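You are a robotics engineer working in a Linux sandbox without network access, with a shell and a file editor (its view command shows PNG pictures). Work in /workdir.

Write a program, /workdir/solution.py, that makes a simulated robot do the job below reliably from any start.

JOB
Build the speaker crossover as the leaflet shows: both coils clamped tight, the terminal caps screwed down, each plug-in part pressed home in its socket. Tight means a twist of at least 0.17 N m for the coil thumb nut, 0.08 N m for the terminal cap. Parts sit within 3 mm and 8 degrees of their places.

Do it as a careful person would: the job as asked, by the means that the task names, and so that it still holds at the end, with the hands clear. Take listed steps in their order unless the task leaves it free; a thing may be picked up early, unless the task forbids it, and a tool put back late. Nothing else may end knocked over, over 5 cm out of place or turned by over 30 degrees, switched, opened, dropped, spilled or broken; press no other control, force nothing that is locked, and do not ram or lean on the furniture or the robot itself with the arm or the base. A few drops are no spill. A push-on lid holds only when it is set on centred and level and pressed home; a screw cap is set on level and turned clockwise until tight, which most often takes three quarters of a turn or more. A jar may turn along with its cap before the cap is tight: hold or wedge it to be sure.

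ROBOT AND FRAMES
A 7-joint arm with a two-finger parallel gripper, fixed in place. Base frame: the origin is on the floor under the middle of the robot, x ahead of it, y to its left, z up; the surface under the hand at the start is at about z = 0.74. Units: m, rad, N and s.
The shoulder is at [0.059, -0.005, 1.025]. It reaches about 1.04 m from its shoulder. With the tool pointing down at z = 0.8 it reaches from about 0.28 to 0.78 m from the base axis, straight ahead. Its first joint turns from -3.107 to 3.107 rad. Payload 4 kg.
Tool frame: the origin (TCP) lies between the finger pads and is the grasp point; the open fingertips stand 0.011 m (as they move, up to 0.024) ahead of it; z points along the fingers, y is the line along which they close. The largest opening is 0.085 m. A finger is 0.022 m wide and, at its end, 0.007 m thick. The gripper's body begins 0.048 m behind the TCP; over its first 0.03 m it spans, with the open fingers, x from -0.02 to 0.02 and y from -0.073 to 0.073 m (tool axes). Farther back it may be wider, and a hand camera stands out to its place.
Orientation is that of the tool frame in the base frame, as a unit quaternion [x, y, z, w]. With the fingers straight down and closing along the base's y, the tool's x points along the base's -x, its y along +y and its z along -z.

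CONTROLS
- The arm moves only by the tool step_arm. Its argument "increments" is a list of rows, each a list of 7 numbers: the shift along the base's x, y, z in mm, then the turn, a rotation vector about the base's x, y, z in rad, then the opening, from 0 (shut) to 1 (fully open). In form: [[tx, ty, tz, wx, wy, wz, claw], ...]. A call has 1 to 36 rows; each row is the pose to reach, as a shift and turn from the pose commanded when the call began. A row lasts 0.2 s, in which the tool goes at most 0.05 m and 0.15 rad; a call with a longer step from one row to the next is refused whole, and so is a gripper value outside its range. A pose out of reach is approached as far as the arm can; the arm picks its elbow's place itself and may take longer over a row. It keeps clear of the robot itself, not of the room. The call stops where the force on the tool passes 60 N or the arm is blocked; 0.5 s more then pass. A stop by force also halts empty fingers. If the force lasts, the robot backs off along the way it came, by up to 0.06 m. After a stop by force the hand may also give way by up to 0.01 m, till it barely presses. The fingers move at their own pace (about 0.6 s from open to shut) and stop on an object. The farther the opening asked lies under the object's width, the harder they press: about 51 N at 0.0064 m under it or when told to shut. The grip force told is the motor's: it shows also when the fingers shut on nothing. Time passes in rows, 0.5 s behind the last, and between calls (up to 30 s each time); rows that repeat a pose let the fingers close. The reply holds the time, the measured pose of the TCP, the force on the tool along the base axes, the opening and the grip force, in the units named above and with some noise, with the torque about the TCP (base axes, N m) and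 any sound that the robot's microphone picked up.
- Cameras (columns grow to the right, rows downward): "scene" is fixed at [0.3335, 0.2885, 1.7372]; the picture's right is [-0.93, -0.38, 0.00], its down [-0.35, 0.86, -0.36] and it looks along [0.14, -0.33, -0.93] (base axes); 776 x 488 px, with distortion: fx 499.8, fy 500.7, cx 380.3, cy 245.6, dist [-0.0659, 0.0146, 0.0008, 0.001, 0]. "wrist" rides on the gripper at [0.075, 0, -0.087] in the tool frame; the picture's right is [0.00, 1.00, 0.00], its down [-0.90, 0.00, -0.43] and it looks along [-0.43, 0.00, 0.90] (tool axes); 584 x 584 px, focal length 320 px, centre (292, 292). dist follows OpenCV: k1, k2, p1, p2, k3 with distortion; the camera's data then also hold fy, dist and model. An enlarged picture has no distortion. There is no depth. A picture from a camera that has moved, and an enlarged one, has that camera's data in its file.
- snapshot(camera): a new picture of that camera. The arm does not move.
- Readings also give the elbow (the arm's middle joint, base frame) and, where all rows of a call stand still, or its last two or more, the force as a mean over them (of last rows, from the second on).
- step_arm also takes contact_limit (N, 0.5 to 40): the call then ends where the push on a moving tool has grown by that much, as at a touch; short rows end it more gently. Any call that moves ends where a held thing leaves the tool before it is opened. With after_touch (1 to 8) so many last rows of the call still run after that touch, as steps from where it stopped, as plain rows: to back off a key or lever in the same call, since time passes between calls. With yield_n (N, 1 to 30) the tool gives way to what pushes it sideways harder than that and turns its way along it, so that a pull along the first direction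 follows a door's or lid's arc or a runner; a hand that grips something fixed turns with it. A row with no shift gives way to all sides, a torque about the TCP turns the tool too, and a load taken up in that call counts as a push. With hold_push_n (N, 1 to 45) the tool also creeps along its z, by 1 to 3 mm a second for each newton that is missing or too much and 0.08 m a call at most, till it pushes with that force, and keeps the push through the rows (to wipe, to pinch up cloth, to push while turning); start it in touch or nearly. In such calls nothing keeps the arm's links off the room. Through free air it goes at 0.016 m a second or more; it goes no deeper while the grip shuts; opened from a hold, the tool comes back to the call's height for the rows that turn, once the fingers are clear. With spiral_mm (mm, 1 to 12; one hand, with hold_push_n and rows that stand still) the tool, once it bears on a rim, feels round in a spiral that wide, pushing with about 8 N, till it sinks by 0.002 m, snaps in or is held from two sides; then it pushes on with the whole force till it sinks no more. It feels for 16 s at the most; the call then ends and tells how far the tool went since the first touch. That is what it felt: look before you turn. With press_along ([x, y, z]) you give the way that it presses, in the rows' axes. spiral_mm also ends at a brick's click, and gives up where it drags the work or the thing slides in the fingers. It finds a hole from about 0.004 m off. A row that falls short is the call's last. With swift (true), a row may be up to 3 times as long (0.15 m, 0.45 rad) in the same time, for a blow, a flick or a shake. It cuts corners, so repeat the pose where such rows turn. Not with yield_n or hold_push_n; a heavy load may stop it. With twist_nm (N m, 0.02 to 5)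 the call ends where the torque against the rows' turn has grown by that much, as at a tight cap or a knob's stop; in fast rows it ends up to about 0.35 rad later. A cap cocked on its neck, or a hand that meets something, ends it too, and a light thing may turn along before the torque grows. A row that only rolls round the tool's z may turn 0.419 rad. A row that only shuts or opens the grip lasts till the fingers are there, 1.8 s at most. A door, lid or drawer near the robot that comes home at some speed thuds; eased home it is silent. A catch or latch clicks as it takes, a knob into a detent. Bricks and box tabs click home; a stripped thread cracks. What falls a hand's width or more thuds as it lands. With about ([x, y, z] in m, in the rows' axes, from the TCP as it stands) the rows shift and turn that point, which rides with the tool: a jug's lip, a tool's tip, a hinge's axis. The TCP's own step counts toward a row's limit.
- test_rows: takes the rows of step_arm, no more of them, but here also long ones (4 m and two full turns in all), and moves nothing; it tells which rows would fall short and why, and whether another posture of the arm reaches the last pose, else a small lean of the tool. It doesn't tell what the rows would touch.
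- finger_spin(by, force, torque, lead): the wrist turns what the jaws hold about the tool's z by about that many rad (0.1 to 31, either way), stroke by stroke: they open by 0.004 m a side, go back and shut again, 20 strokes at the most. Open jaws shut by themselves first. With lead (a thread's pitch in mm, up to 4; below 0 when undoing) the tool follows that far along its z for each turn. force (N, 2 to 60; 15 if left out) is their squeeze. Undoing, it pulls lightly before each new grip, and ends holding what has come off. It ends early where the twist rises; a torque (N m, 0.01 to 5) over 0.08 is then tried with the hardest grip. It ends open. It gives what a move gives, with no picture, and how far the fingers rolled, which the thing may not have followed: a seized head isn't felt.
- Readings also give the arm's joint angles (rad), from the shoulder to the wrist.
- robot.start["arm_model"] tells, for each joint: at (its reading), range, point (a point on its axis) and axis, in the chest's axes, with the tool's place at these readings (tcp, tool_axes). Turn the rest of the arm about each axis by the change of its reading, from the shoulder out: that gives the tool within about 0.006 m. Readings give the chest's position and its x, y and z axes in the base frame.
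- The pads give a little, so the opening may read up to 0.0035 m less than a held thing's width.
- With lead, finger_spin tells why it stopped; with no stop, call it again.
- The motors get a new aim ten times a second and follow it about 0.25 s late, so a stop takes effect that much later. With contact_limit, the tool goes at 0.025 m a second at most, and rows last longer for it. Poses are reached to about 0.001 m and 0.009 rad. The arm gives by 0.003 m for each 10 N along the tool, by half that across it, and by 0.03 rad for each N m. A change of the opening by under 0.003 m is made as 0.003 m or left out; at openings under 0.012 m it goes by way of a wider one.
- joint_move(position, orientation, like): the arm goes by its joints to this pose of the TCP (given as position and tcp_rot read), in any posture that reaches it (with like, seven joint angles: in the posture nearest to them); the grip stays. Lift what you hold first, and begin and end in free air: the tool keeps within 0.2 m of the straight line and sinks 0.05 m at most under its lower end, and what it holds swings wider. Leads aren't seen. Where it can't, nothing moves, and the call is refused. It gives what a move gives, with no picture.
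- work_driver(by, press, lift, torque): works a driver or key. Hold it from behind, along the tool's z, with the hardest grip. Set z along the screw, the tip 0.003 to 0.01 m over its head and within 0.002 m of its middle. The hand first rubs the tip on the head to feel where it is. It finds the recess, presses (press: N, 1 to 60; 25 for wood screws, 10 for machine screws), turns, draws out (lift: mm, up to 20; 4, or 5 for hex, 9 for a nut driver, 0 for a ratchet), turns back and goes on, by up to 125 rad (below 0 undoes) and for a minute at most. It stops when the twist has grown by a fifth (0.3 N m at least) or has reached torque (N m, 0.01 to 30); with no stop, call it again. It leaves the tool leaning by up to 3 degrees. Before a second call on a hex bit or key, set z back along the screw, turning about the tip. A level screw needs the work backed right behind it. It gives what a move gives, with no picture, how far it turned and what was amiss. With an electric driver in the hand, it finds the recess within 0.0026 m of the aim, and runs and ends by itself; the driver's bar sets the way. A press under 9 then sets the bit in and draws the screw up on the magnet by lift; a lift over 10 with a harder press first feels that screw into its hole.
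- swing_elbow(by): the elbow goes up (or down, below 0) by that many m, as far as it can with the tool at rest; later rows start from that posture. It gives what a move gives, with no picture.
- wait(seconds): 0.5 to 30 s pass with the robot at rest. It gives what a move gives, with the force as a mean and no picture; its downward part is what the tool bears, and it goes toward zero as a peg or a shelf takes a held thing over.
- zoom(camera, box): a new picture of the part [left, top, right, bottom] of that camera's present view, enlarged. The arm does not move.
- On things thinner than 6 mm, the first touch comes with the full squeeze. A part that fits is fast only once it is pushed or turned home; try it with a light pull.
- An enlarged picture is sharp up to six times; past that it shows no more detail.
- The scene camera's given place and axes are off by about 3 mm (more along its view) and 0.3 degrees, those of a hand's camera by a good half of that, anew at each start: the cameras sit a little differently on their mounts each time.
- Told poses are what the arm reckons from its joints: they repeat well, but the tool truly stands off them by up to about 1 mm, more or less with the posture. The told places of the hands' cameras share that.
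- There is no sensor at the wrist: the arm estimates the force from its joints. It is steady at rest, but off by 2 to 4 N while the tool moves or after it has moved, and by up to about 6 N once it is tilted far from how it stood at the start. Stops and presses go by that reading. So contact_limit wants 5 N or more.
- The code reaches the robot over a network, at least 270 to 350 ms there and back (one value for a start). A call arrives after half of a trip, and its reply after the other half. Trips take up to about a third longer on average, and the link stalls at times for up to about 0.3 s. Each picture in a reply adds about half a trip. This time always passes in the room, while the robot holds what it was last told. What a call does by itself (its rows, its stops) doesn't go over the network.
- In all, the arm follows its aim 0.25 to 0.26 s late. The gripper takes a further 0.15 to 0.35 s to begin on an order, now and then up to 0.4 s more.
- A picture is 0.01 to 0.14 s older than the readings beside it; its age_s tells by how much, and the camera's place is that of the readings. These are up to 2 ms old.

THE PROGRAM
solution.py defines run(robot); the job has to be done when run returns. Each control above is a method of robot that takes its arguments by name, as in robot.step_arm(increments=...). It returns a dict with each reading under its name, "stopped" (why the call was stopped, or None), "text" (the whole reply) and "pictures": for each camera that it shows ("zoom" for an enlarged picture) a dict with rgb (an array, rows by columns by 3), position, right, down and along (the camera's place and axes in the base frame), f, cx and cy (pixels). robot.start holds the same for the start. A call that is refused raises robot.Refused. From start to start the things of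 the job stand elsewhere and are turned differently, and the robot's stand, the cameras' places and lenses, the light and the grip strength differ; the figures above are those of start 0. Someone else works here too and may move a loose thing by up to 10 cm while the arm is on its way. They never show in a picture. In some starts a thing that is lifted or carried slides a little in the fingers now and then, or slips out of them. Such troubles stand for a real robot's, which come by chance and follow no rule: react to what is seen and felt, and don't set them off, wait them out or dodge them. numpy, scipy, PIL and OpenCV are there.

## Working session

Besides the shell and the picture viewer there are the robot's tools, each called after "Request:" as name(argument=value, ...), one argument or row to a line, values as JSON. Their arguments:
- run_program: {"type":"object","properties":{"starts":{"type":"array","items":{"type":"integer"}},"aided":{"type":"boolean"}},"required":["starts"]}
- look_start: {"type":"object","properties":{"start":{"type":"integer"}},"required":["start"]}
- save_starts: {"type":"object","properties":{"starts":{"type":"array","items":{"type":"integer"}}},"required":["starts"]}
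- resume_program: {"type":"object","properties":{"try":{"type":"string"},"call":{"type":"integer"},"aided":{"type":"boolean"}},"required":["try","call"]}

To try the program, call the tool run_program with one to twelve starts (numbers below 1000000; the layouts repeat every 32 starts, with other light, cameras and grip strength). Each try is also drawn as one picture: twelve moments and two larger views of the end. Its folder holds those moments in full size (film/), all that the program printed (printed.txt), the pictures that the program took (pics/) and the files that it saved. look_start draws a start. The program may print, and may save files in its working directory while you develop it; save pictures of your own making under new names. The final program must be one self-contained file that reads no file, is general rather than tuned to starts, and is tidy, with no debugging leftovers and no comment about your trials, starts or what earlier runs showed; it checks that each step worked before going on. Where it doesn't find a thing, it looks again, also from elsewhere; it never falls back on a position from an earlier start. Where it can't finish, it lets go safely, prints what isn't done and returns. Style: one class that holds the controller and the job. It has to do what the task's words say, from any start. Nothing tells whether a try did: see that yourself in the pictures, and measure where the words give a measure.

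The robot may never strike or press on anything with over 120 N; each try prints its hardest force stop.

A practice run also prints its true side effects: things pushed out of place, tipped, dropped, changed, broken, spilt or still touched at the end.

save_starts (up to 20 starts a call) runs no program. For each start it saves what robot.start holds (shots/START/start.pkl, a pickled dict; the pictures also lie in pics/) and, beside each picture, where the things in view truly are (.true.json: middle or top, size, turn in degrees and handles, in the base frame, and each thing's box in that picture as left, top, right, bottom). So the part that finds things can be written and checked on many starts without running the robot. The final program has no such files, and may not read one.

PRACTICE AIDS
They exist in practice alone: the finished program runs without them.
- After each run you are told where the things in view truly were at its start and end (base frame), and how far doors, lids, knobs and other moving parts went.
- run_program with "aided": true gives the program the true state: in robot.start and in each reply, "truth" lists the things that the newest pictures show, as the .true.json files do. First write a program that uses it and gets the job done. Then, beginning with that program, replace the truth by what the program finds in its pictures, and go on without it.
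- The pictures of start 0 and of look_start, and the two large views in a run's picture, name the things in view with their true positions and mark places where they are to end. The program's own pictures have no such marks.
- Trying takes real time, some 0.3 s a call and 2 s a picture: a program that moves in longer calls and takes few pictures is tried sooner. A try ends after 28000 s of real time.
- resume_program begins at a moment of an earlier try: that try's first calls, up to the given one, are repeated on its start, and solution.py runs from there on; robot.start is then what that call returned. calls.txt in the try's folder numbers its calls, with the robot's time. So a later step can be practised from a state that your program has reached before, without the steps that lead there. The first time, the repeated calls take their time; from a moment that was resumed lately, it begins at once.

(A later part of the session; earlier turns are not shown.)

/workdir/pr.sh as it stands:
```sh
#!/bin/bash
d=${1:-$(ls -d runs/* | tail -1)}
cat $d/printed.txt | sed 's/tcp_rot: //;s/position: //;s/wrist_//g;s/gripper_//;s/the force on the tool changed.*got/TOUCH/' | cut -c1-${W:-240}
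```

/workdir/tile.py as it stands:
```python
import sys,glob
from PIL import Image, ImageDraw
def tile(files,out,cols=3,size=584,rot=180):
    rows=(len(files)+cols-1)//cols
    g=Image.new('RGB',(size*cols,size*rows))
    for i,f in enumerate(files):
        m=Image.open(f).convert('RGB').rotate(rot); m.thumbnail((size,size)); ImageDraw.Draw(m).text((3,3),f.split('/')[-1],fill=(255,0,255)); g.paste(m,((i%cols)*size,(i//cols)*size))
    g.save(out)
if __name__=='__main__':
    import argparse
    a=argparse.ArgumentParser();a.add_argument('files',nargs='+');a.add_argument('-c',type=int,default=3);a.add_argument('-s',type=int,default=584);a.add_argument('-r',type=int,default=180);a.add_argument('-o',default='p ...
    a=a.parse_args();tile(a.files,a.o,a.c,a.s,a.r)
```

```bash
cd /workdir; W=700 ./pr.sh | head -32;  d=$(ls -d runs/* | tail -1); python3 tile.py $(ls $d/pics/*zoom.png | head -15) -c 4 -s 400
```

```text
{'stopped': None, 'text': 'every row is in reach', 'every row is in reach': '', 'truth': [{'name': 'large copper coil', 'centre': [0.635, 0.247, 0.762], 'size': [0.052, 0.052, 0.026], 'yaw': 157.0, 'tilt': 0, 'foot_top_z': [0.749, 0.775]}, {'name': 'coil clamp disc', 'centre': [0.572, 0.323, 0.753], 'size': [0.03, 0.03, 0.008], 'yaw': 9.0, 'tilt': 0, 'foot_top_z': [0.749, 0.757]}, {'name': 'small copper coil', 'centre': [0.701, 0.129, 0.757], 'size': [0.038, 0.038, 0.022], 'yaw': 11.0, 'tilt': 19, 'foot_top_z': [0.738, 0.775]}, {'name': 'coil clamp disc', 'centre': [0.365, 0.123, 0.753], 'size': [0.03, 0.03, 0.008], 'yaw': -20.0, 'tilt': 0, 'foot_top_z': [0.749, 0.757]}, {'name': 'coil thumb
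{'stopped': None, 'text': 'would fall short: row 1, 2 (row 1: joint 6, 7 at its end (1 is at the shoulder); short by 0.002 m and 0.105 rad; another posture of the arm reaches the last pose)', 'would fall short': 'row 1, 2 (row 1: joint 6, 7 at its end (1 is at the shoulder); short by 0.002 m and 0.105 rad; another posture of the arm reaches the last pose)', 'truth': [{'name': 'large copper coil', 'centre': [0.635, 0.247, 0.762], 'size': [0.052, 0.052, 0.026], 'yaw': 157.0, 'tilt': 0, 'foot_top_z': [0.749, 0.775]}, {'name': 'coil clamp disc', 'centre': [0.572, 0.323, 0.753], 'size': [0.03, 0.03, 0.008], 'yaw': 9.0, 'tilt': 0, 'foot_top_z': [0.749, 0.757]}, {'name': 'small copper coil', 'centr
{'stopped': None, 'text': 'would fall short: row 1, 2 (row 1: joint 4 at its end (1 is at the shoulder); short by 0.046 m and 0.0 rad; no clear posture reaches the last pose from here)', 'would fall short': 'row 1, 2 (row 1: joint 4 at its end (1 is at the shoulder); short by 0.046 m and 0.0 rad; no clear posture reaches the last pose from here)', 'truth': [{'name': 'large copper coil', 'centre': [0.635, 0.247, 0.762], 'size': [0.052, 0.052, 0.026], 'yaw': 157.0, 'tilt': 0, 'foot_top_z': [0.749, 0.775]}, {'name': 'coil clamp disc', 'centre': [0.572, 0.323, 0.753], 'size': [0.03, 0.03, 0.008], 'yaw': 9.0, 'tilt': 0, 'foot_top_z': [0.749, 0.757]}, {'name': 'small copper coil', 'centre': [0.701
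4.254462957382202 time: 8.7
[0.4997, -0.0004, 0.9501]
[1.0, -0.002, -0.002, -0.001]
force: [-0.5, 2.2, 2.2]
torque: [-0.26, -0.28, 0.01]
width: 0.0852
force: 0.1
joint angles: [-0.072, 0.408, -0.093, 1.67, 0.04, 1.068, -0.037]
elbow: [0.226, -0.017, 1.4108]
chest [0.0002, -0.0001, 1.0248]
chest axes: [[1.0, 0.0, 0.0], [0.0, 1.0, 0.0], [0.0, 0.0, 1.0]]
move time: 12.2 | [0.4453, 0.0077, 0.8193] | [-0.659, 0.752, -0.002, -0.003] | force: [1.4, -0.5, 0.8] | torque: [-0.03, 0.02, 0.19] | width: 0.0 | force: 41.4
move time: 13.5 | [0.4557, 0.0068, 0.7758] | [-0.659, 0.752, -0.001, -0.004] | force: [1.0, -0.1, 0.5] | torque: [0.05, -0.1, 0.11] | width: 0.0 | force: 41.2
move time: 16.6 | [0.4682, 0.0052, 0.7764] | [-0.659, 0.752, 0.005, -0.009] | force: [-8.3, 3.5, 3.8] | torque: [-0.22, 0.29, -0.19] | width: 0.0 | force: 40.7
move time: 18.3 | [0.4454, 0.0081, 0.8999] | [-0.657, 0.754, -0.002, -0.002] | force: [0.9, 1.3, 0.1] | torque: [-0.09, 0.0, -0.16] | width: 0.0424 | force: 0.0
[{'name': 'grey job board', 'centre': [0.5, 0.0, 0.749], 'size': [0.7, 0.34, 0.019], 'yaw': -98.0, 'tilt': 0, 'foot_top_z': [0.74, 0.759]}]
move time: 22.6 | [0.6637, -0.2165, 0.879] | [0.997, 0.081, 0.002, 0.001] | force: [1.1, 0.4, -1.5] | torque: [-0.04, 0.16, 0.0] | width: 0.0344 | force: 0.1
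   T midrange capacitor [0.66, -0.217, 0.749] 9.0 90 [0.736, 0.761]
move time: 26.6 | [0.6636, -0.2159, 0.8809] | [0.762, -0.648, 0.002, 0.001] | force: [2.3, -1.4, 0.1] | torque: [0.34, 0.28, -0.07] | width: 0.0344 | force: 0.1
move time: 28.7 | [0.6642, -0.2158, 0.7722] | [0.762, -0.648, 0.001, 0.001] | force: [0.9, 0.4, 8.5] | torque: [-0.1, 0.4, 0.18] | width: 0.0348 | force: 1.0
move time: 31.1 | [0.6615, -0.2179, 0.7729] | [0.762, -0.648, -0.003, 0.004] | force: [-5.7, 0.5, 12.3] | mean force: [-3.59, 0.65, 11.46] | torque: [0.12, 0.58, 0.07] | width: 0.0172 | force: 29.8
move time: 32.6 | [0.664, -0.2158, 0.8793] | [0.761, -0.649, 0.0, 0.004] | force: [1.6, 0.2, -0.6] | torque: [-0.08, 0.08, -0.13] | width: 0.0172 | force: 29.7
   T midrange capacitor [0.664, -0.217, 0.857] 10.0 90 [0.844, 0.869]
move time: 36.0 | [0.4197, 0.0006, 0.88] | [0.761, -0.648, 0.0, 0.002] | force: [1.0, 0.3, 0.3] | torque: [0.01, 0.0, 0.04] | width: 0.0172 | force: 29.6
move time: 37.4 | [0.4205, 0.0004, 0.7813] | [0.761, -0.649, 0.0, 0.002] | force: [0.6, 1.0, 6.4] | torque: [-0.13, 0.27, 0.23] | width: 0.0176 | force: 31.0
move time: 39.1 | [0.4208, 0.0003, 0.7813] | [0.761, -0.649, 0.0, 0.002] | force: [2.5, 0.2, 1.2] | torque: [-0.13, 0.32, 0.26] | width: 0.0176 | force: 30.5 | stopped in row 4: TOUCH
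move time: 40.5 | [0.4208, 0.0004, 0.7813] | [0.762, -0.648, 0.001, 0.003] | force: [2.7, 0.2, 0.7] | mean force: [2.74, 0.16, 0.87] | torque: [-0.08, 0.31, 0.26] | width: 0.0264 | force: 0.0
move time: 41.8 | [0.4196, -0.0002, 0.8412] | [0.761, -0.649, 0.001, 0.002] | force: [1.3, -0.8, 0.6] | torque: [0.09, 0.06, -0.11] | width: 0.0264 | force: 0.0
   T midrange capacitor [0.423, 0.0, 0.758] 9.0 90 [0.746, 0.77]
```

View /workdir/pics/a.png

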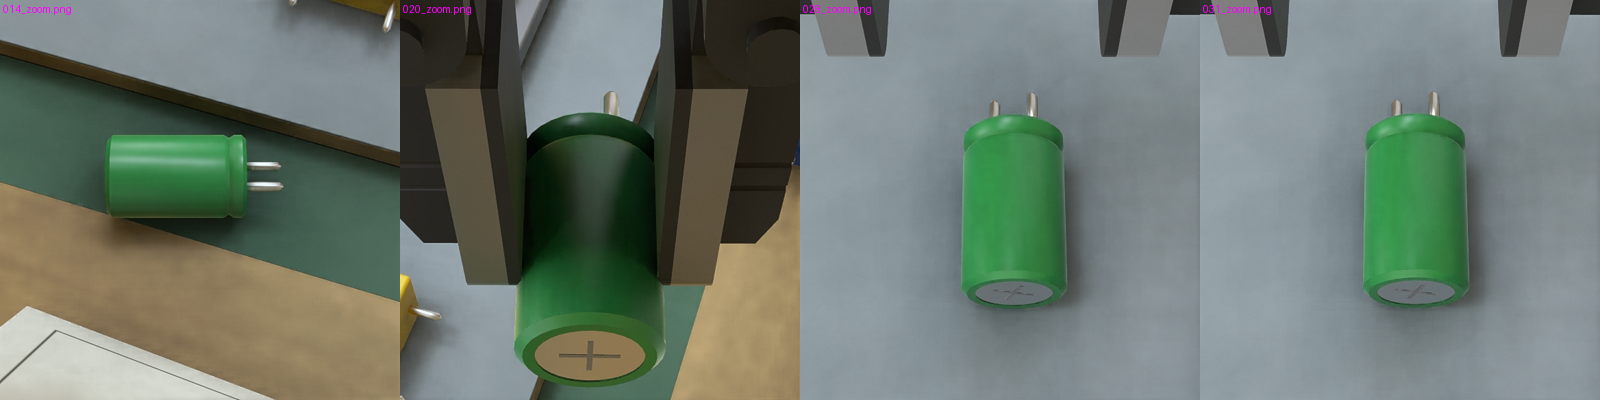

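```bash
cd /workdir
cat > /tmp/o.py <<'EOF'
import json,pickle,numpy as np,cv2
def truth(s):
    t=json.load(open(f'shots/{s}/pics/000_scene.true.json'))['things']+json.load(open(f'shots/{s}/pics/000_wrist.true.json'))['things']
    return list({str(x['centre'])+x['name']:x for x in t}.values())
def ortho(pic,c,yaw,z,S=0.6):
    u,v=np.meshgrid(np.arange(-480,480,1/S),np.arange(330,-290,-1/S))
    cs,sn=np.cos(yaw),np.sin(yaw)
    X=np.stack([c[0]+(cs*u-sn*v)/1000,c[1]+(sn*u+cs*v)/1000,0*u+z],-1)-pic['position']
    d=X@pic['along'];a=(X@pic['right'])/d;b=(X@pic['down'])/d
    k=pic.get('dist',[0]*5);r2=a*a+b*b;g=1+k[0]*r2+k[1]*r2**2
    return cv2.remap(pic['rgb'],(pic['cx']+pic['f']*a*g).astype('f4'),(pic['cy']+pic.get('fy',pic['f'])*b*g).astype('f4'),cv2.INTER_CUBIC)
if __name__=='__main__':
  ims=[]
  for s in (0,1,3,4,6,7,8,10,13,14,17,21):
    d=pickle.load(open(f'shots/{s}/start.pkl','rb'));b=[x for x in truth(s) if 'board' in x['name']][0]
    y=np.radians(b['yaw']);c=np.array(b['centre'][:2])
    if 'grey' in b['name']: c=c+0.055*np.array([-np.sin(y),np.cos(y)])
    im=ortho(d['pictures']['scene'],c,y,0.752)
    P=lambda u,v:(int((u+480)*.6),int((330-v)*.6))
    cv2.rectangle(im,P(-350,115),P(350,-225),(255,0,255));cv2.rectangle(im,P(-118,76),P(118,-76),(255,0,255))
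    for v in (-5,-75,-145): cv2.rectangle(im,P(160,v+16),P(320,v-16),(0,0,255))
    ims.append(im)
  cv2.imwrite('pics/a.png',np.vstack([np.hstack(ims[3*r:3*r+3]) for r in range(4)])[...,::-1])
EOF
python3 /tmp/o.py
```

```text
(no output)
```

View /workdir/pics/a.png

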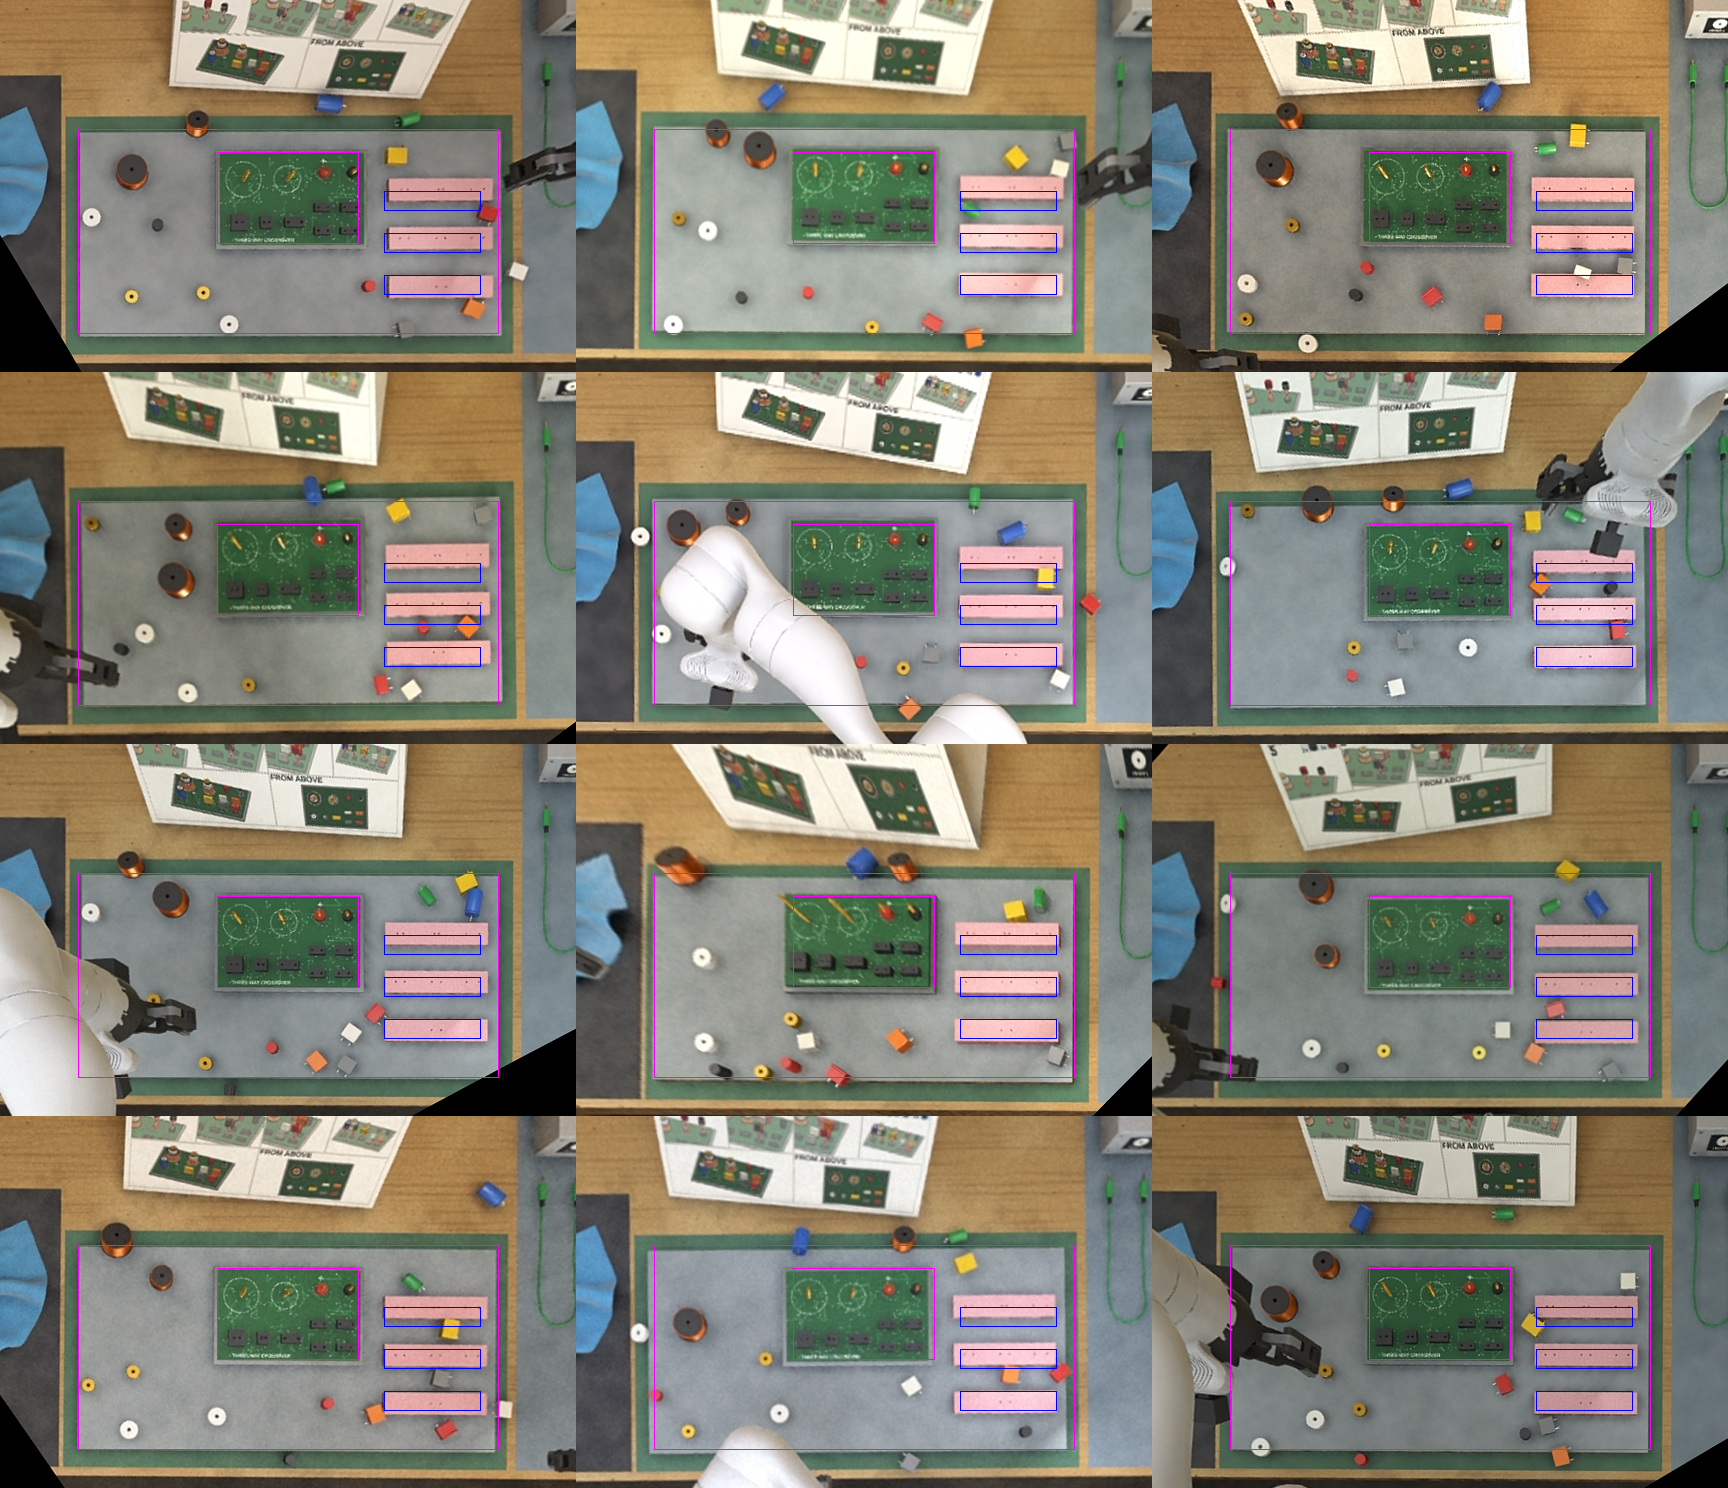

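```bash
cd /workdir && ls && cat probe_lib.py && cat /tmp/o.py && cat tile.py pr.sh
```

```text
pics
pr.sh
probe_lib.py
runs
shots
solution.py
start0
tile.py
import numpy as np, time
from scipy.spatial.transform import Rotation as Rot
D=Rot.from_quat([0,1,0,0])
Z=lambda a:Rot.from_euler('z',a,degrees=True)
Y=lambda a:Rot.from_euler('y',a,degrees=True)
X=lambda a:Rot.from_euler('x',a,degrees=True)
class J:
    def __init__(s,robot):
        s.r=robot; s.p=np.array(robot.start['position']); s.R=Rot.from_quat(robot.start['tcp_rot']); s.g=1.0
    def move(s,p,R,g=None,hold=0,step=0.04,**kw):
        g=s.g if g is None else g
        d=np.array(p)-s.p; w=(R*s.R.inv()).as_rotvec()
        n=int(max(np.linalg.norm(d)/step,np.linalg.norm(w)/0.14))+1
        rows=[[*(d*1000*(i+1)/n),*(w*(i+1)/n),g] for i in range(n)]
        rows+=[rows[-1]]*hold
        t=time.time()
        r=s.r.step_arm(increments=[[float(v) for v in x] for x in rows],**kw)
        s.show(r,'move')
        s.p=np.array(p,float);s.R=R;s.g=g
        if r['stopped']: s.p=np.array(r['position'])
        return r
    def show(s,r,tag):
        print(tag,' | '.join(l for l in r['text'].split('\n') if not l.startswith(('chest','elbow','joint'))))
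    def grip(s,w):
        return s.move(s.p,s.R,w/0.085)
    def zoom(s,*b):
        return s.r.zoom(camera='wrist',box=[int(v) for v in b])
    def snap(s):
        return s.r.snapshot(camera='wrist')
def tip(w): return 0.0105+np.sqrt(0.0571**2-(w/2-0.0049)**2)-0.043
def BD(u,v,z):
    return np.array([0.55444,-0.00783,z])+Z(-98).apply([u/1000,v/1000,0])
def proj(pic,P):
    d=np.array(P)-pic['position']; z=d@pic['along']
    return np.array([pic['cx']+pic['f']*(d@pic['right'])/z, pic['cy']+pic['f']*(d@pic['down'])/z])
def look(j,c,h=60):
    R=j.R
    cam={'position':j.p+R.apply([0.075,0,-0.087]),'right':R.apply([0,1,0]),'down':R.apply([-.903,0,-.4296]),'along':R.apply([-.4296,0,.903]),'f':319.6,'cx':292,'cy':292}
    q=np.clip(proj(cam,c),h,584-h)
    return j.zoom(q[0]-h,q[1]-h,q[0]+h,q[1]+h)
def truth(r,*names):
    for t in r.get('truth',[]):
        if any(n in t['name'] for n in names): print('   T',t['name'],t['centre'],t['yaw'],t['tilt'],t['foot_top_z'])
import json,pickle,numpy as np,cv2
def truth(s):
    t=json.load(open(f'shots/{s}/pics/000_scene.true.json'))['things']+json.load(open(f'shots/{s}/pics/000_wrist.true.json'))['things']
    return list({str(x['centre'])+x['name']:x for x in t}.values())
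def ortho(pic,c,yaw,z,S=0.6):
    u,v=np.meshgrid(np.arange(-480,480,1/S),np.arange(330,-290,-1/S))
    cs,sn=np.cos(yaw),np.sin(yaw)
    X=np.stack([c[0]+(cs*u-sn*v)/1000,c[1]+(sn*u+cs*v)/1000,0*u+z],-1)-pic['position']
    d=X@pic['along'];a=(X@pic['right'])/d;b=(X@pic['down'])/d
    k=pic.get('dist',[0]*5);r2=a*a+b*b;g=1+k[0]*r2+k[1]*r2**2
    return cv2.remap(pic['rgb'],(pic['cx']+pic['f']*a*g).astype('f4'),(pic['cy']+pic.get('fy',pic['f'])*b*g).astype('f4'),cv2.INTER_CUBIC)
if __name__=='__main__':
  ims=[]
  for s in (0,1,3,4,6,7,8,10,13,14,17,21):
    d=pickle.load(open(f'shots/{s}/start.pkl','rb'));b=[x for x in truth(s) if 'board' in x['name']][0]
    y=np.radians(b['yaw']);c=np.array(b['centre'][:2])
    if 'grey' in b['name']: c=c+0.055*np.array([-np.sin(y),np.cos(y)])
    im=ortho(d['pictures']['scene'],c,y,0.752)
    P=lambda u,v:(int((u+480)*.6),int((330-v)*.6))
    cv2.rectangle(im,P(-350,115),P(350,-225),(255,0,255));cv2.rectangle(im,P(-118,76),P(118,-76),(255,0,255))
    for v in (-5,-75,-145): cv2.rectangle(im,P(160,v+16),P(320,v-16),(0,0,255))
    ims.append(im)
  cv2.imwrite('pics/a.png',np.vstack([np.hstack(ims[3*r:3*r+3]) for r in range(4)])[...,::-1])
import sys,glob
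from PIL import Image, ImageDraw
def tile(files,out,cols=3,size=584,rot=180):
    rows=(len(files)+cols-1)//cols
    g=Image.new('RGB',(size*cols,size*rows))
    for i,f in enumerate(files):
        m=Image.open(f).convert('RGB').rotate(rot); m.thumbnail((size,size)); ImageDraw.Draw(m).text((3,3),f.split('/')[-1],fill=(255,0,255)); g.paste(m,((i%cols)*size,(i//cols)*size))
    g.save(out)
if __name__=='__main__':
    import argparse
    a=argparse.ArgumentParser();a.add_argument('files',nargs='+');a.add_argument('-c',type=int,default=3);a.add_argument('-s',type=int,default=584);a.add_argument('-r',type=int,default=180);a.add_argument('-o',default='pics/a.png')
    a=a.parse_args();tile(a.files,a.o,a.c,a.s,a.r)
#!/bin/bash
d=${1:-$(ls -d runs/* | tail -1)}
cat $d/printed.txt | sed 's/tcp_rot: //;s/position: //;s/wrist_//g;s/gripper_//;s/the force on the tool changed.*got/TOUCH/' | cut -c1-${W:-240}
```

View /workdir/start0/pics/000_scene.png

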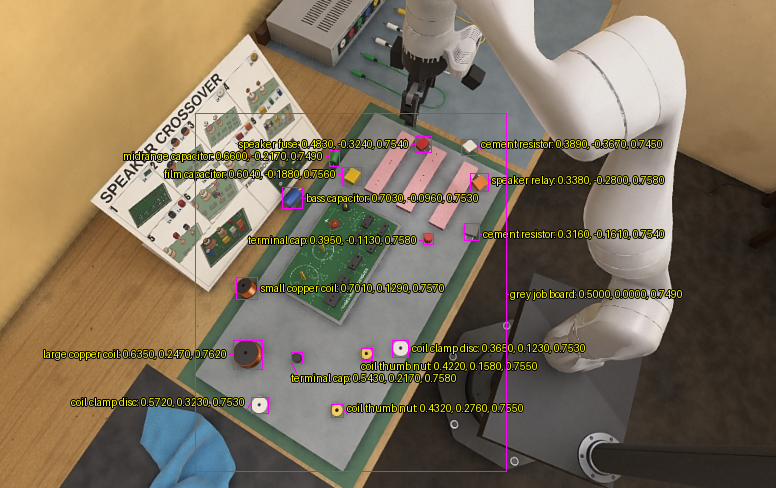

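```bash
cd /workdir && python /tmp/o.py && cp pics/a.png pics/b.png && ls runs/006_start0/pics | head -40 && python tile.py $(ls runs/006_start0/pics/*zoom*.png | head -30) -c 6 -s 290 && cat shots/0/pics/000_scene.true.json | head -c 2500
```

```text
000_scene.json
000_scene.png
000_wrist.json
000_wrist.png
002_zoom.json
002_zoom.png
004_zoom.json
004_zoom.png
007_zoom.json
007_zoom.png
009_zoom.json
009_zoom.png
012_zoom.json
012_zoom.png
014_zoom.json
014_zoom.png
017_zoom.json
017_zoom.png
019_zoom.json
019_zoom.png
022_zoom.json
022_zoom.png
024_zoom.json
024_zoom.png
027_zoom.json
027_zoom.png
029_zoom.json
029_zoom.png
031_zoom.json
031_zoom.png
034_zoom.json
034_zoom.png
036_zoom.json
036_zoom.png
039_zoom.json
039_zoom.png
041_zoom.json
041_zoom.png
044_zoom.json
044_zoom.png
{"time_s": 0.0, "things": [{"name": "large copper coil", "centre": [0.635, 0.247, 0.762], "size": [0.052, 0.052, 0.026], "yaw": 157.0, "tilt": 0, "foot_top_z": [0.749, 0.775], "box": [233, 340, 262, 369]}, {"name": "coil clamp disc", "centre": [0.572, 0.323, 0.753], "size": [0.03, 0.03, 0.008], "yaw": 9.0, "tilt": 0, "foot_top_z": [0.749, 0.757], "box": [251, 397, 268, 413]}, {"name": "small copper coil", "centre": [0.701, 0.129, 0.757], "size": [0.038, 0.038, 0.022], "yaw": 11.0, "tilt": 19, "foot_top_z": [0.738, 0.775], "box": [236, 277, 257, 299]}, {"name": "coil clamp disc", "centre": [0.365, 0.123, 0.753], "size": [0.03, 0.03, 0.008], "yaw": -20.0, "tilt": 0, "foot_top_z": [0.749, 0.757], "box": [392, 340, 408, 357]}, {"name": "coil thumb nut", "centre": [0.422, 0.158, 0.755], "size": [0.022, 0.022, 0.012], "yaw": 3.0, "tilt": 0, "foot_top_z": [0.749, 0.761], "box": [361, 348, 372, 360]}, {"name": "coil thumb nut", "centre": [0.432, 0.276, 0.755], "size": [0.022, 0.022, 0.012], "yaw":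 4.0, "tilt": 0, "foot_top_z": [0.749, 0.761], "box": [331, 404, 343, 417]}, {"name": "terminal cap", "centre": [0.395, -0.113, 0.758], "size": [0.018, 0.018, 0.018], "yaw": -135.0, "tilt": 0, "foot_top_z": [0.749, 0.767], "box": [423, 233, 433, 244]}, {"name": "terminal cap", "centre": [0.543, 0.217, 0.758], "size": [0.018, 0.018, 0.018], "yaw": 73.0, "tilt": 0, "foot_top_z": [0.749, 0.767], "box": [291, 352, 302, 363]}, {"name": "bass capacitor", "centre": [0.703, -0.096, 0.753], "size": [0.025, 0.025, 0.048], "yaw": -16.0, "tilt": 90, "foot_top_z": [0.737, 0.768], "box": [282, 187, 302, 208]}, {"name": "midrange capacitor", "centre": [0.66, -0.217, 0.749], "size": [0.018, 0.018, 0.038], "yaw": 9.0, "tilt": 90, "foot_top_z": [0.736, 0.761], "box": [329, 150, 339, 166]}, {"name": "film capacitor", "centre": [0.604, -0.188, 0.756], "size": [0.031, 0.015, 0.033], "yaw": -99.0, "tilt": 90, "foot_top_z": [0.749, 0.764], "box": [342, 167, 361, 185]}, {"name": "cement resistor", "centre": [0.389, -0.367, 0.745], "size": [0.026, 0.011, 0.032], "yaw": -118.0, "tilt": 90, "foot_top_z": [0.74, 0.751], "box": [461, 139, 477, 155]}, {"name": "cement resistor", "centre": [0.316, -0.161, 0.754], "size": [0.026, 0.011, 0.032], "yaw": 3.0, "tilt": 90, "foot_top_z": [0.749, 0.76], "box": [464, 223, 479, 240]}, {"name": "speaker relay", "centre": [0.338, -0.28, 0.758], "size": [0.028, 0.013, 0.033], "yaw": -121.0, "tilt": 99, "foot_top_z": [0.749, 0.767], "box": [470, 173, 488, 191]}, {"n
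```

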